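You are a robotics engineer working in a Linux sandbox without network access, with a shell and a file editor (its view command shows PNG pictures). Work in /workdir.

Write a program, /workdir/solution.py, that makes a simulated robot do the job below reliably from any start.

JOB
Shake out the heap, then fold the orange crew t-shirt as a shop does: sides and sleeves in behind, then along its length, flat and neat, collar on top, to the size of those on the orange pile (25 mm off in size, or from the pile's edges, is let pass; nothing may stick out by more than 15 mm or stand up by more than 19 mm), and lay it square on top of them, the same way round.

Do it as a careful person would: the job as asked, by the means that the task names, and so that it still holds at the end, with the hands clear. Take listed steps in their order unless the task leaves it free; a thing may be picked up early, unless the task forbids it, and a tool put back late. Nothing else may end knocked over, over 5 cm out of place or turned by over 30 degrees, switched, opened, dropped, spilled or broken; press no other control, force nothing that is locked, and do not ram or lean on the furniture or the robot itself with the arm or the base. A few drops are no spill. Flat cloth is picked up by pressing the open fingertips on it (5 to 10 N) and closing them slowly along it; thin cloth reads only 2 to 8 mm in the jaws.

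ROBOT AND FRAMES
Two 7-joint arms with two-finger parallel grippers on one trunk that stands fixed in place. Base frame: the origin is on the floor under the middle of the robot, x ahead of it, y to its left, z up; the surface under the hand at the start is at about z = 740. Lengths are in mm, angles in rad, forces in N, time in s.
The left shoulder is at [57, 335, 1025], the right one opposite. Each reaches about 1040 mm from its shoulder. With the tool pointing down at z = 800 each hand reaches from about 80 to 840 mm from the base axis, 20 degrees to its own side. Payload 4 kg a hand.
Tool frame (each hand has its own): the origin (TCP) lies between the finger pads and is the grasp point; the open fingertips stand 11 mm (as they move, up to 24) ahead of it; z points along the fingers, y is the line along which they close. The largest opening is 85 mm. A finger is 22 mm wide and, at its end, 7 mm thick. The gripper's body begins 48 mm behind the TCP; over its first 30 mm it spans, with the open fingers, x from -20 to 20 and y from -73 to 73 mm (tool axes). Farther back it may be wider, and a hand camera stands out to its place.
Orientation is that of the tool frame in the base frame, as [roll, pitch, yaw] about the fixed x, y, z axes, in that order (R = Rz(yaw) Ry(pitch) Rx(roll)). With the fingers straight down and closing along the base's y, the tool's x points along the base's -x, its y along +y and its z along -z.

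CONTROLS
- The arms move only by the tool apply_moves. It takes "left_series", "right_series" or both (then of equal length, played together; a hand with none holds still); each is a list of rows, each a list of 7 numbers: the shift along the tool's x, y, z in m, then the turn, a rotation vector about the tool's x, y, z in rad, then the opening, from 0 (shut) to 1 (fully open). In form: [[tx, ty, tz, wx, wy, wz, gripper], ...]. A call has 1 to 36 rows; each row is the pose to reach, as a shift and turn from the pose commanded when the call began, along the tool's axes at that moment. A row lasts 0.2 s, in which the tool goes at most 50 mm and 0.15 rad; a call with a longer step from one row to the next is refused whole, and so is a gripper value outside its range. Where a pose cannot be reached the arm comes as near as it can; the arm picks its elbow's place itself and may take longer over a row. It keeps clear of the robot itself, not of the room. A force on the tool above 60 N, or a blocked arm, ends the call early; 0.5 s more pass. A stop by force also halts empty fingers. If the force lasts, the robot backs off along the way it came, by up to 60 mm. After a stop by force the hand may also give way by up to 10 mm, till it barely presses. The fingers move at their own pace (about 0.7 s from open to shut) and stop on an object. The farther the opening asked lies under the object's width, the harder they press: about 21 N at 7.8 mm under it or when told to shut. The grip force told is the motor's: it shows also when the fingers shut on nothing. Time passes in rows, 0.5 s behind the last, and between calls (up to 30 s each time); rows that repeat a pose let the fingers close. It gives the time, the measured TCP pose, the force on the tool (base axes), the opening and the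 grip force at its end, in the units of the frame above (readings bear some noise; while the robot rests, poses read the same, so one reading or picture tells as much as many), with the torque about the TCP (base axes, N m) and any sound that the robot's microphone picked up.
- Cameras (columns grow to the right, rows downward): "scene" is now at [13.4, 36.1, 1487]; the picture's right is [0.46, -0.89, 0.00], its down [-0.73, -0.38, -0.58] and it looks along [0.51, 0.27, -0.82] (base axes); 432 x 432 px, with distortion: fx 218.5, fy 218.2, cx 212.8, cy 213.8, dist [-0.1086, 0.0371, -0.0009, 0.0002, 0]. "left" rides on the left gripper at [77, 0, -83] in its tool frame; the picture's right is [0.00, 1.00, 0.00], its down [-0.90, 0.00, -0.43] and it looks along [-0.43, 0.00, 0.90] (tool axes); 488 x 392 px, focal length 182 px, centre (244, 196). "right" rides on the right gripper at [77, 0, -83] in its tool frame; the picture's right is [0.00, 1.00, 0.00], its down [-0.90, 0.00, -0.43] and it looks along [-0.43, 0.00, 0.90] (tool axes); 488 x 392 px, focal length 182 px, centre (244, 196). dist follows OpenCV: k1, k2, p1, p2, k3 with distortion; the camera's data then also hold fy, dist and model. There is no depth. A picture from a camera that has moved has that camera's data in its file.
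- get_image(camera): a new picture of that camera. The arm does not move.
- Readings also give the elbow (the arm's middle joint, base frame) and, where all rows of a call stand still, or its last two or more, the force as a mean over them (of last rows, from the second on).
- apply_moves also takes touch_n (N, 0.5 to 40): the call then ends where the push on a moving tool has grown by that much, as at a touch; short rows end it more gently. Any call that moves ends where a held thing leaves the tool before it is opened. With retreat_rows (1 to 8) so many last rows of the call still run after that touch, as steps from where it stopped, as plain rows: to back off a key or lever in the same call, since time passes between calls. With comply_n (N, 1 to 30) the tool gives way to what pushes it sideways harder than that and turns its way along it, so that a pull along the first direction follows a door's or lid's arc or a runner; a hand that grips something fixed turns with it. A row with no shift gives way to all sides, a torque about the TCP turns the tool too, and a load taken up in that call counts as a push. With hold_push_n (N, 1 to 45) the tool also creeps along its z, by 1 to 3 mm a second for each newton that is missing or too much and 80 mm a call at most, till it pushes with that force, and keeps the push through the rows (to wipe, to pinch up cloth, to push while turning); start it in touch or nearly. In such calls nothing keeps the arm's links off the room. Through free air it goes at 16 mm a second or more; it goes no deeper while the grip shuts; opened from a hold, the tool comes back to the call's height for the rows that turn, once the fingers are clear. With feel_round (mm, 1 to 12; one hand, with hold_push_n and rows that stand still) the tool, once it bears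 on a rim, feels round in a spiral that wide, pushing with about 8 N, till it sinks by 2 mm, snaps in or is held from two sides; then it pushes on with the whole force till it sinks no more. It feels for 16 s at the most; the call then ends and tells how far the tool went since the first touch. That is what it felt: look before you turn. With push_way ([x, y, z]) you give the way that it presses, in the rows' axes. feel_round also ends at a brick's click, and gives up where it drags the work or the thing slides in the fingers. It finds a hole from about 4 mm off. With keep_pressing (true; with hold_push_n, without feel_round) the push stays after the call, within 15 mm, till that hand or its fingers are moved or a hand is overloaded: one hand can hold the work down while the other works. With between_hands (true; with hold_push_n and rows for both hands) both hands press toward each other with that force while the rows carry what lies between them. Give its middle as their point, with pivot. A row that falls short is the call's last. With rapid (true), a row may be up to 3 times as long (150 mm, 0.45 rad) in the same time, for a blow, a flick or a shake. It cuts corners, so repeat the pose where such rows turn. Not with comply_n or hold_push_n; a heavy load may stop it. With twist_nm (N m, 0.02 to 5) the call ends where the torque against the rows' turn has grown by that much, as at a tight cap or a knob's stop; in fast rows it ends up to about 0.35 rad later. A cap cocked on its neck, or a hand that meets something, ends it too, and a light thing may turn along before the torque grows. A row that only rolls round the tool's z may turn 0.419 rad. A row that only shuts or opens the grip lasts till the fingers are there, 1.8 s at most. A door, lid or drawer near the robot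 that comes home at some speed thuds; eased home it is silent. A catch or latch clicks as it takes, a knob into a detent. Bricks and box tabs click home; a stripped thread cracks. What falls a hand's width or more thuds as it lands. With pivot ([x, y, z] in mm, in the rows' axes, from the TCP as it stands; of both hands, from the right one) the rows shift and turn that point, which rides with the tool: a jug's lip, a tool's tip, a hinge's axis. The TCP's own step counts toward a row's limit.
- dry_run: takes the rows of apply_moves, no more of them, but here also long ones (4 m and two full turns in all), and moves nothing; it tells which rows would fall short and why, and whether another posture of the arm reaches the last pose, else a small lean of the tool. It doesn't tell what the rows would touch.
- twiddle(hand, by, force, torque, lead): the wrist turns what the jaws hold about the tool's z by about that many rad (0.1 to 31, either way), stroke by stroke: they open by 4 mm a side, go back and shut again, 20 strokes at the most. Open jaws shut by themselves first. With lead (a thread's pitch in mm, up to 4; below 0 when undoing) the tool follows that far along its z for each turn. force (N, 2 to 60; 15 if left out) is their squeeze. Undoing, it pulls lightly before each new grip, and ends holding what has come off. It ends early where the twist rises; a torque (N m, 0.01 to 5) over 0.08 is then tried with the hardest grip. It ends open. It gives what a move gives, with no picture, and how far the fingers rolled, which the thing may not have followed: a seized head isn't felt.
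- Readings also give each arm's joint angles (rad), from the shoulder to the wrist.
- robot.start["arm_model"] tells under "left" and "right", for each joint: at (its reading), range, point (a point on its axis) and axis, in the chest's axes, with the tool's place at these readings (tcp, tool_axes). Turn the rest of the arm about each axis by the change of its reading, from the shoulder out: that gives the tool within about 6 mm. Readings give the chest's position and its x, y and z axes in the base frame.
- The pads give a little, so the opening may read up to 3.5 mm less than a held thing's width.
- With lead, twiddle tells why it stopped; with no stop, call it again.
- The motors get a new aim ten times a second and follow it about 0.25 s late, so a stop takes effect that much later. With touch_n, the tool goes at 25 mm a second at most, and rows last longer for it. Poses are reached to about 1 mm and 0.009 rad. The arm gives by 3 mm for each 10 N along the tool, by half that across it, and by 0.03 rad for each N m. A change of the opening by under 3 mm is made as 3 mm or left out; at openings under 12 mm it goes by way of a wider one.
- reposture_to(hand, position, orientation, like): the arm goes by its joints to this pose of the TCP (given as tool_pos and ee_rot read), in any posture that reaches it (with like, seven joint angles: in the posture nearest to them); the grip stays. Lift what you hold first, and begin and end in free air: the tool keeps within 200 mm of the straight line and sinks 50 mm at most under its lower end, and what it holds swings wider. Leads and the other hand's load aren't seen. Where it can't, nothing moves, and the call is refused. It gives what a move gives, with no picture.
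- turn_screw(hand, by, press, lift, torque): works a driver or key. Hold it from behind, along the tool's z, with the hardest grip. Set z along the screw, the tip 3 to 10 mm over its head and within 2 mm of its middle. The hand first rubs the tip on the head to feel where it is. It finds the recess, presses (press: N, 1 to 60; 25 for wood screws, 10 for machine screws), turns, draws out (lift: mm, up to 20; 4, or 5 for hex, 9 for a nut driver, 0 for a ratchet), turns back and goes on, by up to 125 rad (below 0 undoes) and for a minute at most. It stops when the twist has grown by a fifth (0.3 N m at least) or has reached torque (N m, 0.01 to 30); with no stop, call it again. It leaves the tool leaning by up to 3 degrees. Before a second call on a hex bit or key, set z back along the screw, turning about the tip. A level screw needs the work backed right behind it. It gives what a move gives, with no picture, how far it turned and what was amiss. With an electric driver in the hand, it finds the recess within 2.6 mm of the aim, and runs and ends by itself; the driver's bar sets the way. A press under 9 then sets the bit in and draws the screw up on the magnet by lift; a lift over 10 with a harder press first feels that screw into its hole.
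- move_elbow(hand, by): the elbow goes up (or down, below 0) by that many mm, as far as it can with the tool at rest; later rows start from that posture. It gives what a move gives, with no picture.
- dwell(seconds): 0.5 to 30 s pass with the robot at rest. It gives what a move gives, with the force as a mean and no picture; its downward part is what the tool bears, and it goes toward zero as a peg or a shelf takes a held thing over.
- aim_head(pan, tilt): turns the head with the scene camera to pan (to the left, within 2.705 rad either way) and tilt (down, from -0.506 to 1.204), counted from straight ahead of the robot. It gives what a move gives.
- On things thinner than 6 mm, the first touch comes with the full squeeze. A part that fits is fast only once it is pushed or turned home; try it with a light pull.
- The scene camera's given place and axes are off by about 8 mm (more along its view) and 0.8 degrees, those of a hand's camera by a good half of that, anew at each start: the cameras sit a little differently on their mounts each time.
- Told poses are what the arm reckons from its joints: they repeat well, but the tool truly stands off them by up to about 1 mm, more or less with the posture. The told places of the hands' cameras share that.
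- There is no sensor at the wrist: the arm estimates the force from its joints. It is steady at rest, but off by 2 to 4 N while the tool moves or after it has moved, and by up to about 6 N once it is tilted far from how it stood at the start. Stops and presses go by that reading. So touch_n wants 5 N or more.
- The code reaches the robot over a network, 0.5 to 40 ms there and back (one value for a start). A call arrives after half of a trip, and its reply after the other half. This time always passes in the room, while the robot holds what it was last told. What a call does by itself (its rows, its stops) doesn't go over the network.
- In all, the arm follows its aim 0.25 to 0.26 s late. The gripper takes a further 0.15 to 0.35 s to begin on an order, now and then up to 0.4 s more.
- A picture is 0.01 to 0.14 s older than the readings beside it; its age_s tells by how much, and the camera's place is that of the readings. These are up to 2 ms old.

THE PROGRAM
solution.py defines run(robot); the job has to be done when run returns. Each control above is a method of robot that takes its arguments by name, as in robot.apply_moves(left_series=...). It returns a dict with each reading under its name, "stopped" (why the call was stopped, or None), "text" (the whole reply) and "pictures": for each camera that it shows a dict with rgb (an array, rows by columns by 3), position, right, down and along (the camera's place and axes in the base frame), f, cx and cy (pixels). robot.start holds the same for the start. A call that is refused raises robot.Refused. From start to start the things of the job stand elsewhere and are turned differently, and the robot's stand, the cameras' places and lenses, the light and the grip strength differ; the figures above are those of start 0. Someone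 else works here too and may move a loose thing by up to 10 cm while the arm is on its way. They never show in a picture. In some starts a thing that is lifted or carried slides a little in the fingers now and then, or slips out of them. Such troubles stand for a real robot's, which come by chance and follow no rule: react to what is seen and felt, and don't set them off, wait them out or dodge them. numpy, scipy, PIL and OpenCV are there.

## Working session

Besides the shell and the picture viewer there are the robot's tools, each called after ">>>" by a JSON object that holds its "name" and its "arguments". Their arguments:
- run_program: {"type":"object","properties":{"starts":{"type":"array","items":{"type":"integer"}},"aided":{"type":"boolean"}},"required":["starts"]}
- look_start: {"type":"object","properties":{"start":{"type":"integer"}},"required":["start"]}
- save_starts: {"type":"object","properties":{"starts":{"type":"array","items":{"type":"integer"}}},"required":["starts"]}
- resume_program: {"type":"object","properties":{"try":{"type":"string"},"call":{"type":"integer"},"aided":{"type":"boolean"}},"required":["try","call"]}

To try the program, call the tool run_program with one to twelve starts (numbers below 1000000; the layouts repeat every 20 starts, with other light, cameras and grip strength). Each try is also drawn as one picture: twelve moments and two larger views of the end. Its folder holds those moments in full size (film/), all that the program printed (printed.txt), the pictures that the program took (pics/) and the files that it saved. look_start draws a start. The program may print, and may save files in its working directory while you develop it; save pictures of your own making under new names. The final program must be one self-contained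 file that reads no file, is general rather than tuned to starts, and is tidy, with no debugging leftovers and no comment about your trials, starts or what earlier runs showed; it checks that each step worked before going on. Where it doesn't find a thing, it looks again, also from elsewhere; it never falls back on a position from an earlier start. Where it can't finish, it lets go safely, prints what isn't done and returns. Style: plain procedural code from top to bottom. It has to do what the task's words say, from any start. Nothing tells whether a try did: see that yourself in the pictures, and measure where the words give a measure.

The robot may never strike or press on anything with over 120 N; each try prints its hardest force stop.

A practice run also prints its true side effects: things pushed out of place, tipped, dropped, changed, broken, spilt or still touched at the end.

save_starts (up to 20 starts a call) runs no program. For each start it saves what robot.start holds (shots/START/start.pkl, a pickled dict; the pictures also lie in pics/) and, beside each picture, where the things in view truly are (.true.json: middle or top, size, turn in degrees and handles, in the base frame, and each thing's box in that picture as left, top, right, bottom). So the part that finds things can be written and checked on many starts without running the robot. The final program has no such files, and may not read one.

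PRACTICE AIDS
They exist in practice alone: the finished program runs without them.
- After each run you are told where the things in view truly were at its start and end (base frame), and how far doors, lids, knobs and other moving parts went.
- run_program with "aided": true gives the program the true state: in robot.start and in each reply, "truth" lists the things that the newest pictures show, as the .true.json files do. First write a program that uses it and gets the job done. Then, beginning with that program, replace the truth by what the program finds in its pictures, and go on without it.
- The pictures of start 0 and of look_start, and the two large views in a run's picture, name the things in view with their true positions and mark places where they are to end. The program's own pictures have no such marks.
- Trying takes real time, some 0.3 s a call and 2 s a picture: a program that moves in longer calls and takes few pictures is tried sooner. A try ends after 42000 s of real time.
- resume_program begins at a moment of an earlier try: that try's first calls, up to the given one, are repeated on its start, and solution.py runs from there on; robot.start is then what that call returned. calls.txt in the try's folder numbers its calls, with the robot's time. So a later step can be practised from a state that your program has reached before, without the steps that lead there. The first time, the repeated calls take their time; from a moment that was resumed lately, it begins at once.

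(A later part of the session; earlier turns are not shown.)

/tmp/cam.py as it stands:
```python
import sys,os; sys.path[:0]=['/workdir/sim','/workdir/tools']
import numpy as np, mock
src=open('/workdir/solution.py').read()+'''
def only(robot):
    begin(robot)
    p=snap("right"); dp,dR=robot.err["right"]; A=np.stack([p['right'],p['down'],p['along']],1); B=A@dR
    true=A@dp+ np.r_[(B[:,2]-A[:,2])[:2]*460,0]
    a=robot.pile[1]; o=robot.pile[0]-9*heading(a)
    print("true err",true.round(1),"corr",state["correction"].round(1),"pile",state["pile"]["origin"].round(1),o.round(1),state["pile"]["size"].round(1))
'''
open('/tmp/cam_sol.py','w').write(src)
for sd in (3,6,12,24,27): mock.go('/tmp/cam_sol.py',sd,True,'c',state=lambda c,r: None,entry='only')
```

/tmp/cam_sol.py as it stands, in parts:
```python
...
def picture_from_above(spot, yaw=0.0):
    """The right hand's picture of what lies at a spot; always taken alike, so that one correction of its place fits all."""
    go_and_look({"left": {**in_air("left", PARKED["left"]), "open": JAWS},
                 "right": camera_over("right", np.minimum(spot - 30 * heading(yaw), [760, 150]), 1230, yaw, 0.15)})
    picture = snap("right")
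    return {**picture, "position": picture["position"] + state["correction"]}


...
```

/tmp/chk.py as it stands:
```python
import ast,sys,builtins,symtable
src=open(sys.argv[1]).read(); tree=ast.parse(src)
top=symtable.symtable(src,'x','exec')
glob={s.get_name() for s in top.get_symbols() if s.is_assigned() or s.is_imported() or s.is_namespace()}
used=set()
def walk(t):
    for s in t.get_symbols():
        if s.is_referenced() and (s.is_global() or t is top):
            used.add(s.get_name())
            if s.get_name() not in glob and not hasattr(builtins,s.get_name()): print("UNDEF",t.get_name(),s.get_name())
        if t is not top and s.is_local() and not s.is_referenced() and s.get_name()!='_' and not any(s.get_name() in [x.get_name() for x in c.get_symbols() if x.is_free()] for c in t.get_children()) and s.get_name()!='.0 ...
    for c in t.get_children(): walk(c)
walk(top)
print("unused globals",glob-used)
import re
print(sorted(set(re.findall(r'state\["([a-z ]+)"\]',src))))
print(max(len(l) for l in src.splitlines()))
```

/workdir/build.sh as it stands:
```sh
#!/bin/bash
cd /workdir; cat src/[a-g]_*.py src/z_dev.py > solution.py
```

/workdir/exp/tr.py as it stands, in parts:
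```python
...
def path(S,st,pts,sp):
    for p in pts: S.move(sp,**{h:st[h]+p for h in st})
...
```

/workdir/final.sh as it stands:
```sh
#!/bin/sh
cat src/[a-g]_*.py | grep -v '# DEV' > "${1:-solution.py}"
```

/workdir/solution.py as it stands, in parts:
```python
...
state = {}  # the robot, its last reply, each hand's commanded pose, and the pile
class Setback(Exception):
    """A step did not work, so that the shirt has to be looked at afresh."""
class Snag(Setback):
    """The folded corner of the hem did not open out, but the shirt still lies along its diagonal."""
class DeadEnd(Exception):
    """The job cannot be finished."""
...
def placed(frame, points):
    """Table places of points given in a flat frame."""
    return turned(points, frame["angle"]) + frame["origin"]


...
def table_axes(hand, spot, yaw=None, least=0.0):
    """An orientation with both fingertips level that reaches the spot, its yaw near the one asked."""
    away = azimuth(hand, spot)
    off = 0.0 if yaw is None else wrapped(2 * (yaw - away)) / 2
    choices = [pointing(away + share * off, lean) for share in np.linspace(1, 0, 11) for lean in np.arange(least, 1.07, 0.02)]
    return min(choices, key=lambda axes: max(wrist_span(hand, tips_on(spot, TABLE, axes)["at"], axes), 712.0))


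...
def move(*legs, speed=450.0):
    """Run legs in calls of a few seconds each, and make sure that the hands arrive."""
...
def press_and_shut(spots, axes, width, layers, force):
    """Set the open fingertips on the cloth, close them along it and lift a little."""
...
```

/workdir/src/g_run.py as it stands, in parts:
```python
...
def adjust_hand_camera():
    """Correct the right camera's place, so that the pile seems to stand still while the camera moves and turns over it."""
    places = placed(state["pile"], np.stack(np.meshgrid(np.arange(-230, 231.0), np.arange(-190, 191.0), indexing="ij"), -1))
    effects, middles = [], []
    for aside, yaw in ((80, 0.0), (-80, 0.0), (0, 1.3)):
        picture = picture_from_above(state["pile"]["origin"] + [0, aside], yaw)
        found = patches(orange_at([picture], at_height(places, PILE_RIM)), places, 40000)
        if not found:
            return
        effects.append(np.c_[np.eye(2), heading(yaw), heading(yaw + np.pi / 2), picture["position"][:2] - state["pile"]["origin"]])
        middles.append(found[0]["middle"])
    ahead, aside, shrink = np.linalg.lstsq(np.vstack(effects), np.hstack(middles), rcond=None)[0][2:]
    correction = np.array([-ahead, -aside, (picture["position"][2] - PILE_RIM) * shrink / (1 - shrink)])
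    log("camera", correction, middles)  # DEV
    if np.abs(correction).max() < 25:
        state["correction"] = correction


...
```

```bash
cd /workdir; tail -42 local/f_2/log.txt | cut -c1-250; cat /tmp/f2.out; ls local/c_3; cat local/c_3/printed.txt; sed -n 208,225p sim/mock.py | cut -c1-250
```

```text
84.8 drift [0.00,31] [23,18] 276 476
84.8 askew -13 {half=60 stagger=-4.48} 0.00
86.3   . let_go<leave_on_pile 4 | l [416,-289,914] F[0, 0, 0] w30.0 lag2 q[1.8, 0.9, 0.9, 1.6, 0.0, 0.1, 0.1] | r [462,-430,913] F[0, 0, 0] w30.0 lag2 q[-1.6, 1.1, -1.2, 1.9, 0.1, 0.8, 2.5]  t215
88.0   . leave_on_pile<from_flat 6 | l [450,246,1099] F[0, 0, 0] w30.0 lag4 q[1.0, 0.3, 1.1, 1.5, -0.3, 1.5, 0.3]  t224
90.1   . picture_from_above<bumps_on_pile 8 | l [480,659,1150] F[0, 0, 0] w85.0 lag1 q[-0.0, 0.5, 1.2, 1.1, -0.6, 1.6, 0.4] | r [554,-244,1136] F[0, 0, 0] w85.0 lag1 q[-0.2, 0.4, -0.7, 1.1, 0.3, 1.5, -0.4]  t228
90.1   pic right {centre=[567,-321,789] top_z=822 own_corners=[[616,-170,795],[677,-379,786],[675,-313,782],[636,-282,786]] neck=[763,-288,780]}
91.0   . picture_from_above<bumps_on_pile 2 | l [480,660,1150] F[0, 0, 0] w85.0 lag0 q[-0.0, 0.5, 1.2, 1.1, -0.6, 1.6, 0.4] | r [554,-363,1137] F[0, 0, 0] w85.0 lag1 q[-0.5, 0.4, -0.6, 1.2, 0.3, 1.5, -0.1]  t228
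91.0   pic right {centre=[567,-321,789] top_z=822 own_corners=[[616,-170,795],[677,-379,786],[675,-313,782],[636,-282,786]] neck=[763,-288,780]}
91.0 heights [769,771,805,811]
91.0 bumps [[-72,-57,40],[-71,-99,37],[-120,120,36],[-74,17,34],[-141,39,34]]
92.3   . pat_flat<from_flat 4 | r [596,-342,860] F[0, 0, 0] w65.0 lag1 q[-0.3, 0.8, -0.5, 1.4, 0.4, 1.0, -0.4]  t232
95.0   . pat_flat<from_flat 11 | r [611,-382,857] F[0, 0, 0] w65.0 lag2 q[-0.4, 0.8, -0.5, 1.4, 0.4, 1.1, -0.3]  t245
97.7   . pat_flat<from_flat 11 | r [575,-342,841] F[0, 0, 0] w65.0 lag1 q[-0.3, 0.8, -0.5, 1.5, 0.4, 1.0, -0.3]  t257
100.2   . pat_flat<from_flat 10 | r [505,-338,857] F[0, 0, 0] w65.0 lag2 q[-0.4, 0.6, -0.6, 1.8, 0.4, 0.9, -0.3]  t267
101.5   . picture_from_above<bumps_on_pile 4 | l [480,660,1150] F[0, 0, 0] w85.0 lag0 q[-0.0, 0.5, 1.2, 1.1, -0.6, 1.6, 0.4] | r [554,-244,1136] F[0, 0, 0] w85.0 lag1 q[-0.2, 0.4, -0.7, 1.1, 0.3, 1.5, -0.4]  t271
101.5   pic right {centre=[568,-263,886] top_z=1137 own_corners=[[612,-144,794],[674,-374,787],[497,-116,803],[596,-282,835]] neck=[625,-180,935]}
102.4   . picture_from_above<bumps_on_pile 2 | l [480,660,1150] F[0, 0, 0] w85.0 lag0 q[-0.0, 0.5, 1.2, 1.1, -0.6, 1.6, 0.4] | r [554,-363,1137] F[0, 0, 0] w85.0 lag1 q[-0.5, 0.4, -0.6, 1.2, 0.2, 1.5, -0.1]  t275
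102.4   pic right {centre=[577,-344,886] top_z=1139 own_corners=[[597,-161,805],[669,-395,783],[590,-191,812],[597,-400,847]] neck=[640,-311,928]}
102.4 heights [769,769,773,775]
102.4 bumps [[110,-68,6.00],[90,-30,4.00],[135,71,4.00],[149,-87,4.00],[148,30,3.49]]
103.7   . pat_flat<from_flat 4 | r [770,-306,860] F[0, 0, 0] w65.0 lag1 q[-0.0, 1.2, -0.5, 0.4, 0.4, 1.5, -0.1]  t280
107.2   . pat_flat<from_flat 15 | r [767,-237,804] F[0, 0, 0] w65.0 lag1 q[0.0, 1.3, -0.5, 0.5, 0.5, 1.4, -0.1]  t292
110.7   . pat_flat<from_flat 15 | r [788,-273,858] F[0, 0, 0] w65.0 lag2 q[-0.0, 1.2, -0.5, 0.4, 0.4, 1.5, -0.0]  t302
112.0   . picture_from_above<bumps_on_pile 4 | l [480,660,1150] F[0, 0, 0] w85.0 lag0 q[-0.0, 0.5, 1.2, 1.1, -0.6, 1.6, 0.4] | r [555,-244,1136] F[0, 0, 0] w85.0 lag1 q[-0.2, 0.4, -0.6, 1.1, 0.3, 1.5, -0.4]  t305
112.0   pic right {centre=[572,-270,890] top_z=1149 own_corners=[[610,-137,788],[668,-398,807],[486,-110,807],[608,-305,850]] neck=[634,-158,935]}
112.9   . picture_from_above<bumps_on_pile 2 | l [480,660,1150] F[0, 0, 0] w85.0 lag0 q[-0.0, 0.5, 1.2, 1.1, -0.6, 1.6, 0.4] | r [554,-363,1137] F[0, 0, 0] w85.0 lag1 q[-0.4, 0.4, -0.5, 1.2, 0.2, 1.5, -0.1]  t307
112.9   pic right {centre=[580,-348,889] top_z=1150 own_corners=[[599,-150,805],[637,-410,804],[561,-217,802],[589,-414,852]] neck=[663,-303,936]}
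112.9 heights [769,769,775,822]
112.9 bumps [[-165,70,53],[84,-33,8.00],[115,-62,6.00],[148,-89,5.97],[149,88,5.96]]
114.2   . pat_flat<from_flat 4 | r [476,-314,860] F[0, 0, 0] w65.0 lag1 q[-0.3, 0.5, -0.5, 1.9, 0.3, 0.8, -0.2]  t311
116.9   . pat_flat<from_flat 11 | r [737,-279,822] F[0, 0, 0] w65.0 lag1 q[-0.0, 1.1, -0.4, 0.7, 0.4, 1.3, -0.2]  t317
119.6   . pat_flat<from_flat 11 | r [812,-316,842] F[0, 0, 0] w65.0 lag1 q[-0.1, 1.2, -0.4, 0.5, 0.4, 1.3, -0.1]  t323
122.3   . pat_flat<from_flat 11 | r [776,-216,858] F[0, 0, 0] w65.0 lag2 q[0.1, 1.2, -0.4, 0.4, 0.4, 1.5, -0.0]  t328
123.6   . picture_from_above<bumps_on_pile 4 | l [480,660,1150] F[0, 0, 0] w85.0 lag0 q[-0.0, 0.5, 1.2, 1.1, -0.6, 1.6, 0.4] | r [555,-244,1136] F[0, 0, 0] w85.0 lag1 q[-0.1, 0.4, -0.4, 1.1, 0.2, 1.5, -0.3]  t330
123.6   pic right {centre=[578,-275,883] top_z=1139 own_corners=[[616,-162,745],[732,-457,766],[467,-118,798],[607,-314,849]] neck=[614,-154,926]}
124.5   . picture_from_above<bumps_on_pile 2 | l [480,660,1150] F[0, 0, 0] w85.0 lag0 q[-0.0, 0.5, 1.2, 1.1, -0.6, 1.6, 0.4] | r [554,-363,1137] F[0, 0, 0] w85.0 lag1 q[-0.3, 0.4, -0.4, 1.2, 0.2, 1.5, -0.0]  t332
124.5   pic right {centre=[583,-349,883] top_z=1140 own_corners=[[596,-140,788],[728,-455,759],[553,-184,806],[590,-406,855]] neck=[643,-310,932]}
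124.5 heights [769,769,775,817]
124.5 bumps [[-165,24,48],[-111,120,28],[148,-120,26],[128,-71,6.00],[97,-40,6.00]]
125.4   . picture_from_above<overhang 2 | l [480,660,1150] F[0, 0, 0] w85.0 lag0 q[-0.0, 0.5, 1.2, 1.1, -0.6, 1.6, 0.4] | r [554,-304,1136] F[0, 0, 0] w85.0 lag0 q[-0.2, 0.4, -0.4, 1.2, 0.2, 1.5, -0.2]  t334
125.4   pic right {centre=[572,-319,880] top_z=1139 own_corners=[[598,-138,790],[724,-456,767],[486,-167,799],[597,-371,849]] neck=[643,-237,928]}
125.4 END 48 [208,60,-5.80,126]
log.txt
pics
printed.txt
            im=s.render(dict(position=o,right=r,down=np.cross(al,r),along=al,f=300,cx=140,cy=140),280,280,X,arms); cv2.putText(im,'%.1f'%t,(2,12),0,.45,(255,255,0)); ims.append(im)
        Image.fromarray(np.vstack([np.hstack(ims[i:i+cols]) for i in range(0,n,cols)])).save(f'{s.out}/{name}.png')
def go(prog,seed,aided=False,tag='m',par=None,state=None,entry='run'):
    import shutil, traceback, contextlib
    out=f'/workdir/local/{tag}_{seed}'; shutil.rmtree(out,ignore_errors=True); r=Robot(seed,out,aided,par,state); os.chdir(out); g={'__name__':'sol'}; t=time.time()
    with open('printed.txt','w',buffering=1) as f, contextlib.redirect_stdout(f):
        try: exec(compile(open(prog).read(),prog,'exec'),g); g[entry](r)
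        except Exception: traceback.print_exc(file=f)
        r.wait(.5); print('END t=%.0f active=%.0f real=%.0f maxF=%.0f'%(r.t,r.active,time.time()-t,r.maxF),r.minc)
    r.film(); pickle.dump(r.frames,open('frames.pkl','wb')); np.save('end.npy',r.c.x[:r.c.nc]); return r
if __name__=='__main__':
    a=sys.argv; kw=dict(x.split('=') for x in a[3:]); par={k:float(kw.pop(k)) for k in list(kw) if k in cloth.PAR or k=='slip'}
    for sd in a[2].split(','): go(os.path.abspath(a[1]) if a[1][0]=='/' else '/workdir/'+a[1],int(sd),par=par,**kw)
```

```bash
cd /workdir; cat local/c_*/printed.txt | cut -c1-200; ls local | grep c_; cat local/m_1/printed.txt; tail -3 local/m_1/log.txt | cut -c1-200; cat local/f_2/printed.txt; ps aux | grep python | head
```

```text
c_3
  [mock] pin right w 3.0 [[311, 414, 1], [325, 435, 1], [338, 457, 1], [352, 478, 1], [365, 500, 0], [346, 515, 0], [288, 436, 1], [300, 457, 1], [312, 478, 1], [324, 499, 1], [352, 478, -1]]
  [mock] pin left w 3.0 (15, array([-255.,    0.,   -1.]), array([-216.,   98.,    1.]))
  [mock] pin right w 3.0 [[229, 605, 0]]
  [mock] pin left w 4.5 (29, array([-255.,    0.,   -1.]), array([-120.,   83.,    1.]))
  [mock] pin left w 1.5 [[182, 0, 1], [192, 21, 1], [144, 21, -1]]
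  [mock] pin left w 1.8 [[-298, 392, 0], [180, 42, 1], [156, 42, -1], [144, 62, -1]]
  [mock] pin left w 1.5 [[-276, 404, 0], [192, 62, 1], [144, 62, -1], [168, 62, -1], [156, 83, -1]]
  [mock] pin left w 1.8 [[168, 21, 1], [192, 21, 1], [144, 21, -1]]
Once more, as the shirt does not lie with one side folded and the other out
Beginning anew, as the shirt does not lie with one side folded and the other out
Not done: the shirt is not folded and laid on the pile, as the shirt would not lie flat in the time.
END t=111 active=93 real=299 maxF=19 {'arms': (-45, 105.8), 'mast': (70, 66.2), 'table': (54, 41.4), 'wall': (123, 105.8), 'self': (178, 0.2)}
108.7 SETBACK the shirt does not lie with one side folded and the other out
108.7 SETBACK the shirt does not lie with one side folded and the other out
110.0   . clear_hands<run 4 | l [479,659,1150] F[0, 0, 0] w85.0 lag1 q[-0.2, 0.4, 0.8, 1.1, -0.3, 1.5, 0.3] | r [420,-338,1200] F[0, 0, 0] w85.0 lag2 q[0.4, 0.1, 0.5, 1.2, -0.1, 1.8, 0.1]  t298
  [mock] pin left w 1.5 [[216, 21, 1], [216, 21, -1], [240, 21, -1]]
  [mock] pin right w 1.5 [[326, 530, 0], [312, 520, 1], [324, 499, -1], [312, 520, -1]]
  [mock] pin left w 1.9 [[-240, 21, 1], [-240, 21, -1]]
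  [mock] pin right w 1.9 [[-324, 499, 1], [-324, 499, -1]]
  [mock] pin left w 1.6 [[255, 24, 0], [206, 0, 1], [231, 0, 1], [48, 21, 1], [192, 21, 1], [216, 21, 1], [240, 21, 1], [204, 42, 1], [206, 0, -1], [48, 21, -1], [192, 21, -1], [216, 21, -1], [240, 21, -1]]
  [mock] pin left w 3.5 (22, array([-255.,    0.,   -1.]), array([255.,  42.,   1.]))
The shirt is folded to 346 by 276 mm; the pile measures 347 by 269 mm.
  [mock] pin left w 2.2 (19, array([-204.,  249.,   -1.]), array([-60., 333.,   1.]))
  [mock] pin right w 2.2 (24, array([ 36., 249.,  -1.]), array([240., 333.,   1.]))
  [mock] pin left w 4.1 (27, array([-228.,  208.,   -1.]), array([-60., 333.,   1.]))
  [mock] pin right w 2.6 (17, array([ 48., 229.,  -1.]), array([240., 353.,   1.]))
  [mock] pin left w 2.0 [[-216, 270, 1], [-192, 270, 1], [-228, 291, 1], [-204, 291, 1], [-216, 312, 1], [-72, 353, 1], [-96, 229, -1], [-216, 270, -1], [-192, 270, -1], [-72, 270, -1], [-192, 312, -1], [-204, 333, -1], [-84, 333, -1], [-60, 333, -1]]
  [mock] pin right w 2.0 [[72, 229, 1], [240, 270, 1], [48, 353, 1], [240, 353, 1], [72, 229, -1], [96, 229, -1], [204, 249, -1], [216, 270, -1], [240, 270, -1], [48, 353, -1], [72, 353, -1], [216, 353, -1], [240, 353, -1]]
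END t=126 active=97 real=335 maxF=30 {'arms': (36, 29.2), 'mast': (-88, 86.2), 'table': (44, 72.4), 'wall': (108, 15.6), 'self': (177, 88.6)}
agent     2675  0.0  0.0   4320  2676 ?        S    14:38   0:00 grep python
```

```bash
cd /workdir; awk '$1>66' local/m_1/log.txt | cut -c1-260 | grep -v "pic " | tail -50; cat local/c_3/log.txt | cut -c1-200 | tail -5
```

```text
72.3 faint 2.44 7.27
72.3 flap 206 528
72.3 pinch [485,539] 0 0
74.6   . press_and_shut<pinch_flap 9 | l [485,539,773] F[0, 0, 0] w25.0 lag2 q[-0.1, 0.8, 0.5, 1.8, -0.5, 0.7, -0.6]  t166
75.5   . press_and_shut<pinch_flap 2 | l [485,539,770] F[0, 0, 0] w1.5 lag1 q[-0.1, 0.8, 0.5, 1.8, -0.5, 0.7, -0.6]  t170
76.8   . press_and_shut<pinch_flap 4 | l [485,539,794] F[0, 0, 0] w1.5 lag1 q[-0.1, 0.7, 0.5, 1.8, -0.5, 0.8, -0.6]  t175
77.5   . spread_out<pinch_flap 1 | l [485,539,775] F[0, 0, 0] w1.5 lag1 q[-0.1, 0.8, 0.5, 1.8, -0.5, 0.7, -0.6]  t178
78.8   . spread_out<pinch_flap 3 | l [485,539,810] F[0, 0, 0] w25.0 lag2 q[-0.1, 0.7, 0.5, 1.7, -0.5, 0.8, -0.6]  t183
78.8 pinch [484,509] 24 1
80.1   . press_and_shut<pinch_flap 4 | l [484,509,772] F[0, 0, 0] w30.5 lag1 q[-0.1, 0.8, 0.5, 1.8, -0.5, 0.7, -0.6]  t188
81.0   . press_and_shut<pinch_flap 2 | l [484,509,773] F[0, 0, 11] w1.8 lag3 q[-0.1, 0.8, 0.5, 1.8, -0.5, 0.7, -0.6]  t192
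82.3   . press_and_shut<pinch_flap 4 | l [484,509,794] F[0, 0, 0] w1.8 lag1 q[-0.1, 0.7, 0.5, 1.8, -0.5, 0.7, -0.6]  t197
83.2   . pinch_flap<open_flap 2 | l [506,483,814] F[0, 0, 0] w1.8 lag1 q[0.0, 0.7, 0.6, 1.8, -0.5, 0.8, -0.7]  t200
83.2 drawn 1.80 [-1.93,2.26,-0.63] [nan,37,32]
83.9   . pinch_flap<open_flap 1 | l [485,508,795] F[0, 0, 0] w1.8 lag1 q[-0.1, 0.7, 0.5, 1.8, -0.5, 0.7, -0.6]  t203
84.6   . spread_out<pinch_flap 1 | l [484,509,775] F[0, 0, 0] w1.8 lag1 q[-0.1, 0.8, 0.5, 1.8, -0.5, 0.7, -0.6]  t206
85.8   . spread_out<pinch_flap 3 | l [484,509,810] F[0, 0, 0] w25.0 lag2 q[-0.0, 0.7, 0.5, 1.8, -0.5, 0.8, -0.7]  t211
85.8 pinch [475,492] 48 0
87.1   . press_and_shut<pinch_flap 4 | l [475,492,773] F[0, 0, 0] w25.0 lag1 q[-0.0, 0.7, 0.5, 1.9, -0.5, 0.7, -0.6]  t217
88.0   . press_and_shut<pinch_flap 2 | l [475,492,773] F[0, 0, 9] w1.5 lag3 q[-0.0, 0.7, 0.5, 1.9, -0.5, 0.7, -0.6]  t222
89.3   . press_and_shut<pinch_flap 4 | l [475,492,794] F[0, 0, 0] w1.5 lag1 q[-0.0, 0.7, 0.5, 1.9, -0.5, 0.7, -0.7]  t228
90.0   . spread_out<pinch_flap 1 | l [475,492,775] F[0, 0, 0] w1.5 lag1 q[-0.0, 0.7, 0.5, 1.9, -0.5, 0.7, -0.6]  t231
91.3   . spread_out<pinch_flap 3 | l [475,492,810] F[0, 0, 0] w25.0 lag2 q[-0.0, 0.7, 0.5, 1.8, -0.5, 0.8, -0.7]  t237
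91.3 pinch [489,532] 0 1
92.6   . press_and_shut<pinch_flap 4 | l [489,533,772] F[0, 0, 0] w30.5 lag1 q[-0.1, 0.8, 0.5, 1.8, -0.5, 0.7, -0.6]  t243
93.5   . press_and_shut<pinch_flap 2 | l [489,533,770] F[0, 0, 0] w1.8 lag1 q[-0.1, 0.8, 0.5, 1.8, -0.5, 0.7, -0.6]  t247
94.8   . press_and_shut<pinch_flap 4 | l [489,533,794] F[0, 0, 0] w1.8 lag1 q[-0.1, 0.8, 0.5, 1.8, -0.5, 0.8, -0.6]  t252
95.7   . pinch_flap<open_flap 2 | l [510,506,814] F[0, 0, 0] w1.8 lag1 q[-0.0, 0.7, 0.5, 1.7, -0.5, 0.8, -0.7]  t256
95.7 drawn 1.80 [-4.88,-0.56,-1.45] [-0.04,nan,-0.94]
99.0   . swing_over<open_flap 14 | l [874,86,808] F[0, 0, 0] w1.8 lag1 q[0.3, 1.3, 0.2, 0.5, -0.2, 0.9, 0.1]  t266
99.0 sleeve -374 510 [-374,497]
99.0 follow [-2.62,0.59,-0.16] 11 20 118
101.7   . swing_over<fold_over 11 | l [890,207,788] F[0, 0, 0] w1.8 lag1 q[0.2, 1.2, 0.2, 0.8, -0.3, 0.6, 0.1] | r [467,387,788] F[0, 0, 0] w3.0 lag0 q[0.9, 1.2, -0.2, 0.9, 0.0, 0.6, 0.1]  t277
101.7 follow [-1.63,0.21,-0.13] 17 20 118
101.7 short {left=-4.18 right=10} -13 [-8,-3.63,nan,nan,nan,nan,nan,nan,nan,nan,9,9,14,10,-0.15]
103.8   . swing_over<fold_over 8 | l [888,200,788] F[0, 0, 0] w1.8 lag1 q[0.2, 1.2, 0.2, 0.8, -0.3, 0.6, 0.1] | r [441,411,788] F[0, 0, 0] w3.0 lag0 q[1.0, 1.2, -0.1, 0.8, 0.0, 0.6, 0.1]  t285
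103.8 follow [-1.42,0.15,-0.13] 16 20 118
103.8 short {left=-1.65 right=5.34} -7.28 [-3.57,-1.24,-0.37,nan,nan,nan,nan,nan,nan,nan,nan,4.22,5.25,7.66,-0.36]
104.5   . fold_over<fold_right_side 1 | l [888,200,781] F[0, 0, 0] w1.8 lag1 q[0.2, 1.2, 0.2, 0.8, -0.3, 0.6, 0.1] | r [441,411,781] F[0, 0, 0] w3.0 lag0 q[1.0, 1.2, -0.1, 0.8, 0.0, 0.6, 0.1]  t287
105.9   . let_go<fold_over 4 | l [895,237,879] F[0, 0, 0] w24.0 lag3 q[0.2, 1.1, 0.2, 0.7, -0.3, 0.8, 0.2] | r [449,448,879] F[0, 0, 0] w24.0 lag2 q[1.1, 1.2, -0.1, 0.4, 0.0, 1.0, 0.0]  t292
107.8   . look<fold_left_side 7 | l [309,380,1292] F[0, 0, 0] w85.0 lag2 q[0.2, -0.4, 0.2, 1.4, 0.1, 1.7, 0.1] | r [372,37,1192] F[0, 0, 0] w85.0 lag1 q[0.9, 0.1, 0.0, 1.4, 0.1, 1.3, -0.2]  t297
107.8 FIT {score=539 origin=[936,193] angle=1.36 ink=0.00 face=None area=211 neck=0.66 sh=[0.11,0.88] sl=[0.00,0.10] side=[0.00,0.41] hem=[0.00,0.06]}
107.8 side {right=[226,595] left=[213,83]} [32,29,33,18,16,14,17,24,23,25,32,24,22,27,37] 23 31
107.8 SETBACK the shirt does not lie with one side folded and the other out
108.7   . look<fold_left_side 2 | l [308,380,1293] F[0, 0, 0] w85.0 lag0 q[0.2, -0.4, 0.2, 1.4, 0.1, 1.7, 0.1] | r [372,37,1193] F[0, 0, 0] w85.0 lag0 q[0.9, 0.1, 0.0, 1.4, 0.1, 1.3, -0.2]  t298
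108.7 FIT {score=539 origin=[935,191] angle=1.36 ink=0.00 face=None area=211 neck=0.66 sh=[0.11,0.88] sl=[0.00,0.10] side=[0.00,0.42] hem=[0.00,0.08]}
108.7 side {right=[227,594] left=[212,79]} [34,31,31,19,17,16,18,25,24,26,36,25,24,28,38] 25 32
108.7 SETBACK the shirt does not lie with one side folded and the other out
108.7 SETBACK the shirt does not lie with one side folded and the other out
110.0   . clear_hands<run 4 | l [479,659,1150] F[0, 0, 0] w85.0 lag1 q[-0.2, 0.4, 0.8, 1.1, -0.3, 1.5, 0.3] | r [420,-338,1200] F[0, 0, 0] w85.0 lag2 q[0.4, 0.1, 0.5, 1.2, -0.1, 1.8, 0.1]  t298
```

```bash
cd /workdir; ./build.sh; python3 - <<'E'
s=open('/workdir/solution.py').read()
a=s+'''
_pf=pinch_flap
def pinch_flap(*x):
    if not state.get("once"):
        state["once"]=1
        raise Snag("forced")
    raise DeadEnd("test over")
'''
open('/tmp/ta.py','w').write(a)
b=s+'''
_so=swing_over
def swing_over(arches):
    if not state.get("once"):
        state["once"]=1
        legs = [dict(zip(arches, poses)) for poses in zip(*arches.values())]
        move(*legs[:6]); move({"left":{"open":20.0}},{"rows":4}); move({"left":{"open":0.0}},{"rows":4})
        raise Setback("forced slip")
    _so(arches)
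    raise DeadEnd("test over")
def pinch_flap(fit, corner, sleeve):
    spot=placed(fit,corner)
    press_and_shut({"left": spot}, {"left": table_axes("left", spot, 1.5)}, 25.0, 5.1, 2.0)
    return 0
'''
open('/tmp/tb.py','w').write(b)
E
sed -i 's/,state=lambda c,r: None//' /tmp/cam.py; (timeout 420 python3 sim/mock.py /tmp/ta.py 1 tag=ta >/tmp/ta.out 2>&1 &); timeout 100 python3 /tmp/cam.py; cat local/c_*/printed.txt | grep -v END | cut -c1-200; (timeout 420 python3 sim/mock.py /tmp/tb.py 1 tag=tb >/tmp/tb.out 2>&1 &)
```

```text
  [mock] SHORT right 14 0.04 [ 708. -291. 1136.] [-0.02  0.97 -0.44  0.04  0.26  2.04  1.21]
  [mock] SHORT right 14 0.04 [ 708. -291. 1136.] [-0.02  0.99 -0.98  0.03  0.8   2.04  1.2 ]
true err [3.9 3.2 2.4] corr [ 4.5  2.4 -3.3] pile [ 738.  -198.4] [ 737.1 -198.4] [345.9 267.7]
true err [ 1.7 -0.3  2.2] corr [ 1.9  0.2 -3.8] pile [ 606.  -312.5] [ 605. -313.] [342. 267.]
true err [ 2.1 -0.5  1.8] corr [ 2.7 -1.9 -3.4] pile [ 506.9 -186.9] [ 505.3 -186.7] [347.2 268.8]
```

```bash
cd /workdir; python3 - <<'E'
import sys; sys.path[:0]=['tools']
s=open('src/g_run.py').read()
s=s.replace("for aside, yaw in ((80, 0.0), (-80, 0.0), (0, 1.3)):","for offset, yaw in (([0, 80], 0.0), ([0, -80], 0.0), ([-45, 0], 1.3)):")
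s=s.replace('picture_from_above(state["pile"]["origin"] + [0, aside], yaw)','picture_from_above(state["pile"]["origin"] + offset, yaw)')
open('src/g_run.py','w').write(s)
E
grep -n "offset" src/g_run.py; ./build.sh; sed -i 's/(3,6,12,24,27)/(12,6,9,24)/' /tmp/cam.py; rm -rf local/c_*; timeout 150 python3 /tmp/cam.py; cat local/c_*/printed.txt | grep -v END | cut -c1-200
```

```text
31:    for offset, yaw in (([0, 80], 0.0), ([0, -80], 0.0), ([-45, 0], 1.3)):
32:        picture = picture_from_above(state["pile"]["origin"] + offset, yaw)
true err [3.9 3.2 2.4] corr [ 4.1  2.1 -3.3] pile [ 737.9 -198.9] [ 737.1 -198.4] [345.9 267.9]
true err [ 1.1  0.3 -5. ] corr [  0.9   0.1 -10.9] pile [ 569.  -208.8] [ 569.  -208.6] [346.9 268.6]
true err [ 2.1 -0.5  1.8] corr [ 1.9 -2.2 -3.4] pile [ 505.5 -186.9] [ 505.3 -186.7] [346.8 268.8]
true err [-6.5  1.5 -0.2] corr [-7.   0.2 -6.6] pile [ 609.9 -314.6] [ 610.  -314.3] [347.2 268.2]
```

```bash
cd /workdir; for i in $(seq 1 28); do if grep -q END local/ta_1/printed.txt && grep -q END local/tb_1/printed.txt; then break; fi; sleep 10; done; for t in ta tb; do grep -v "mock. pin" local/${t}_1/printed.txt | cut -c1-250; awk '$1>66' local/${t}_1/log.txt | grep -v "pic " | cut -c1-230 | tail -32; done
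```

```text
Beginning anew, as forced
Not done: the shirt is not folded and laid on the pile, as test over.
END t=97 active=81 real=224 maxF=19 {'arms': (25, 31.2), 'mast': (70, 66.2), 'table': (54, 41.4), 'wall': (140, 75.8), 'self': (178, 0.2)}
68.2   . lay_down<lay_from_far_ends 12 | l [805,509,793] F[0, 0, 0] w4.5 lag2 q[-0.0, 1.3, 0.6, 0.6, -0.4, 1.2, -0.6] | r [373,-26,827] F[0, 0, 0] w3.0 lag2 q[1.0, 0.6, 0.3, 1.9, -0.3, 0.7, -1.2]  t129
68.9   . spread_out<lay_down 1 | l [807,508,772] F[0, 0, 0] w4.5 lag1 q[-0.0, 1.3, 0.6, 0.6, -0.4, 1.1, -0.6]  t132
70.4   . spread_out<lay_down 4 | l [807,508,866] F[0, 0, 0] w52.0 lag2 q[-0.1, 1.2, 0.6, 0.4, -0.4, 1.4, -0.6]  t137
72.3   . look<shake_out 7 | l [308,380,1292] F[0, 0, 0] w85.0 lag1 q[0.4, -0.4, 0.3, 1.4, 0.1, 1.7, -0.0]  t144
72.3 head [0.14,-0.09,-1.04,-0.47,0.48,-0.52] 191 0.82
72.3 FIT {score=539 origin=[947,241] angle=1.38 ink=0.00 face=None area=196 neck=0.56 sh=[0.81,0.65] sl=[0.14,0.06] side=[0.00,0.56] hem=[0.00,0.00]}
72.3 faint 8 2.58
72.3 faint 2.44 7.27
72.3 flap 206 528
72.3 SETBACK forced
73.2   . look<lay_from_same_ends 2 | l [308,380,1293] F[0, 0, 0] w85.0 lag0 q[0.4, -0.4, 0.3, 1.4, 0.1, 1.7, -0.0]  t149
73.2 pinch {left=[856,497]} 50 0
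75.5   . press_and_shut<pinch 9 | l [850,491,769] F[0, 0, 7] w50.0 lag4 q[0.0, 1.3, 0.6, 0.5, -0.3, 1.0, -0.8]  t159
76.4   . press_and_shut<pinch 2 | l [849,490,766] F[0, 0, 1] w3.0 lag1 q[0.0, 1.3, 0.6, 0.6, -0.3, 1.0, -0.8]  t162
77.7   . press_and_shut<pinch 4 | l [849,490,790] F[0, 0, 0] w3.0 lag1 q[0.0, 1.3, 0.6, 0.5, -0.3, 1.0, -0.8]  t167
80.2   . raise_between<lay_from_same_ends 10 | l [522,652,1438] F[0, 0, 0] w3.0 lag1 q[0.1, -0.1, 0.7, 1.2, 0.1, 0.8, -1.0] | r [522,2.10,1438] F[0, 0, 0] w3.0 lag1 q[0.9, -0.0, 0.3, 1.2, 0.0, 0.8, -0.6]  t174
82.1   . raise_between<lay_from_same_ends 4 | l [522,686,1439] F[0, 0, 0] w3.0 lag0 q[0.1, -0.0, 0.7, 1.3, 0.0, 0.7, -0.9] | r [522,-32,1440] F[0, 0, 0] w3.0 lag0 q[0.9, -0.1, 0.3, 1.2, 0.0, 0.8, -0.6]  t180
82.1 span 650 720 719
84.4   . raise_between<lay_from_same_ends 9 | l [522,686,1439] F[0, 0, 0] w3.0 lag0 q[0.1, -0.0, 0.7, 1.3, 0.0, 0.7, -0.9] | r [522,-32,1440] F[0, 0, 0] w3.0 lag0 q[0.9, -0.1, 0.3, 1.2, 0.0, 0.8, -0.6]  t187
84.4 depth 430
86.7   . lay_down<lay_from_same_ends 9 | l [364,812,1226] F[0, 0, 0] w3.0 lag0 q[-0.4, 0.3, 0.9, 1.2, -0.4, 1.3, -0.1] | r [225,109,1228] F[0, 0, 0] w3.0 lag1 q[1.1, 0.2, -0.1, 1.2, 0.0, 1.5, -1.4]  t194
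86.7 lay
89.8   . lay_down<lay_from_same_ends 13 | l [842,491,793] F[0, 0, 0] w3.0 lag3 q[0.1, 1.3, 0.8, 0.6, -0.5, 1.1, -0.7] | r [396,-62,827] F[0, 0, 0] w3.0 lag2 q[0.7, 0.6, 0.0, 1.9, -0.0, 0.7, -1.3]  t205
90.5   . spread_out<lay_down 1 | l [844,490,772] F[0, 0, 0] w3.0 lag1 q[0.1, 1.3, 0.8, 0.6, -0.5, 1.0, -0.7]  t208
92.1   . spread_out<lay_down 4 | l [844,490,866] F[0, 0, 0] w52.0 lag2 q[0.1, 1.2, 0.8, 0.5, -0.5, 1.2, -0.7]  t214
94.0   . look<shake_out 7 | l [308,380,1292] F[0, 0, 0] w85.0 lag2 q[0.7, -0.4, 0.4, 1.4, 0.3, 1.7, -0.2]  t219
94.0 FIT {score=593 origin=[633,-104] angle=0.28 ink=0.00 face=None area=199 neck=0.46 sh=[0.26,0.56] sl=[0.03,0.48] side=[0.50,0.00] hem=[0.08,0.00]}
94.0 faint 0.40 2.22
94.0 faint 0.52 2.52
94.0 flap 240 446
95.4   . let_go<free_hands 4 | r [397,-63,924] F[0, 0, 0] w40.0 lag2 q[0.7, 0.4, 0.1, 1.8, -0.0, 1.0, -1.3]  t223
96.9   . clear_hands<run 5 | l [480,660,1150] F[0, 0, 0] w85.0 lag1 q[-0.0, 0.5, 1.2, 1.1, -0.6, 1.6, 0.4] | r [420,-340,1199] F[0, 0, 0] w85.0 lag1 q[0.2, 0.1, 0.2, 1.2, -0.0, 1.8, 0.0]  t223
Fetching the corner, as forced slip
Not done: the shirt is not folded and laid on the pile, as test over.
END t=98 active=81 real=208 maxF=32 {'arms': (-30, 92.8), 'mast': (70, 66.2), 'table': (54, 41.4), 'wall': (128, 88.4), 'self': (178, 0.2)}
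68.2   . lay_down<lay_from_far_ends 12 | l [805,509,793] F[0, 0, 0] w4.5 lag2 q[-0.0, 1.3, 0.6, 0.6, -0.4, 1.2, -0.6] | r [373,-26,827] F[0, 0, 0] w3.0 lag2 q[1.0, 0.6, 0.3, 1.9, -0.3, 0.7, -1.2]  t153
68.9   . spread_out<lay_down 1 | l [807,508,772] F[0, 0, 0] w4.5 lag1 q[-0.0, 1.3, 0.6, 0.6, -0.4, 1.1, -0.6]  t154
70.4   . spread_out<lay_down 4 | l [807,508,866] F[0, 0, 0] w52.0 lag2 q[-0.1, 1.2, 0.6, 0.4, -0.4, 1.4, -0.6]  t158
72.3   . look<shake_out 7 | l [308,380,1292] F[0, 0, 0] w85.0 lag1 q[0.4, -0.4, 0.3, 1.4, 0.1, 1.7, -0.0]  t161
72.3 head [0.14,-0.09,-1.04,-0.47,0.48,-0.52] 191 0.82
72.3 FIT {score=539 origin=[947,241] angle=1.38 ink=0.00 face=None area=196 neck=0.56 sh=[0.81,0.65] sl=[0.14,0.06] side=[0.00,0.56] hem=[0.00,0.00]}
72.3 faint 8 2.58
72.3 faint 2.44 7.27
72.3 flap 206 528
74.6   . press_and_shut<pinch_flap 9 | l [485,539,773] F[0, 0, 0] w25.0 lag2 q[-0.1, 0.8, 0.5, 1.8, -0.5, 0.7, -0.6]  t166
75.5   . press_and_shut<pinch_flap 2 | l [485,539,770] F[0, 0, 0] w1.5 lag1 q[-0.1, 0.8, 0.5, 1.8, -0.5, 0.7, -0.6]  t168
76.8   . press_and_shut<pinch_flap 4 | l [485,539,794] F[0, 0, 0] w1.5 lag1 q[-0.1, 0.7, 0.5, 1.8, -0.5, 0.8, -0.6]  t171
79.3   . swing_over<open_flap 10 | l [775,200,989] F[0, 0, 0] w1.5 lag2 q[0.3, 0.8, 0.3, 0.9, -0.3, 1.1, -0.2]  t175
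81.0   . swing_over<open_flap 5 | l [777,199,988] F[0, 0, 0] w19.7 lag1 q[0.3, 0.8, 0.3, 0.9, -0.3, 1.1, -0.2]  t179
82.6   . swing_over<open_flap 5 | l [777,199,988] F[0, 0, 0] w0.0 lag1 q[0.3, 0.8, 0.3, 0.9, -0.3, 1.1, -0.2]  t182
84.1   . let_go<fetch_corner 4 | l [777,199,1086] F[0, 0, 0] w40.0 lag2 q[0.2, 0.8, 0.3, 0.5, -0.3, 1.5, -0.2]  t184
85.8   . look<fetch_corner 6 | l [308,380,1292] F[0, 0, 0] w85.0 lag1 q[0.3, -0.4, 0.3, 1.4, 0.1, 1.7, 0.0]  t187
85.8 fetch [-55,64]
85.8 pinch {left=[873,199]} 38 0
88.1   . press_and_shut<pinch 9 | l [865,201,774] F[0, 0, 20] w38.0 lag7 q[0.2, 1.3, 0.2, 0.6, -0.3, 1.0, 0.1]  t192
89.0   . press_and_shut<pinch 2 | l [865,201,775] F[0, 0, 17] w1.9 lag5 q[0.2, 1.3, 0.2, 0.6, -0.3, 1.0, 0.1]  t194
90.3   . press_and_shut<pinch 4 | l [865,201,794] F[0, 0, 0] w1.9 lag1 q[0.2, 1.3, 0.2, 0.6, -0.3, 1.0, 0.1]  t196
91.4   . fetch_corner<open_flap 3 | l [874,87,808] F[0, 0, 0] w1.9 lag2 q[0.3, 1.3, 0.2, 0.5, -0.3, 0.9, 0.1]  t198
91.4 sleeve -374 510 [-374,497]
91.4 follow [10,-1.94,0.72] 4.27 20 118
94.1   . swing_over<swing_over 11 | l [889,209,788] F[0, 0, 0] w1.9 lag1 q[0.2, 1.2, 0.2, 0.8, -0.3, 0.6, 0.2] | r [465,387,788] F[0, 0, 0] w3.0 lag0 q[0.9, 1.2, -0.2, 0.9, 0.0, 0.6, 0.1]  t204
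95.5   . let_go<free_hands 4 | l [889,209,886] F[0, 0, 0] w40.0 lag3 q[0.2, 1.1, 0.2, 0.7, -0.3, 0.8, 0.1] | r [465,387,886] F[0, 0, 0] w40.0 lag2 q[1.0, 1.1, -0.2, 0.8, 0.0, 0.8, 0.1]  t207
97.6   . clear_hands<run 8 | l [481,659,1150] F[0, 0, 0] w84.6 lag1 q[-0.3, 0.4, 0.6, 1.1, -0.2, 1.4, 0.2] | r [420,-339,1200] F[0, 0, 0] w84.6 lag1 q[0.2, 0.1, 0.3, 1.2, -0.0, 1.8, 0.1]  t207
```

```bash
cd /workdir; ./final.sh; python3 /tmp/chk.py solution.py | grep -v "unused local"; grep -n "DEV\|log(\|MOCK\|peek" solution.py; mkdir -p old/b022; cp src/*.py solution.py old/b022/; timeout 45 python3 sim/mock.py solution.py 5 tag=cl; cat local/cl_5/printed.txt | cut -c1-150; ls local/cl_5/pics | wc -l; df -h /workdir | tail -1
```

```text
unused globals {'run'}
['correction', 'head', 'left', 'pile', 'reply', 'robot', 'yaws']
147
294:    return {**picture, "free": free.astype(np.float32), "shade": np.log(colour[..., 0] + 10),
  [mock] pin right w 3.0 [[-204, 83, 1], [-192, 104, 1], [-144, 104, 1], [-156, 125, 1], [-132, 125, 1], [-168, 145, 1], [-144, 145, 1], [-180, 166, 1
  [mock] pin left w 3.0 [[352, 478, 1], [365, 500, 0], [311, 414, -1], [325, 435, -1], [352, 478, -1]]
42
/dev/vda        252G  2.6G   79G   4% /
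```

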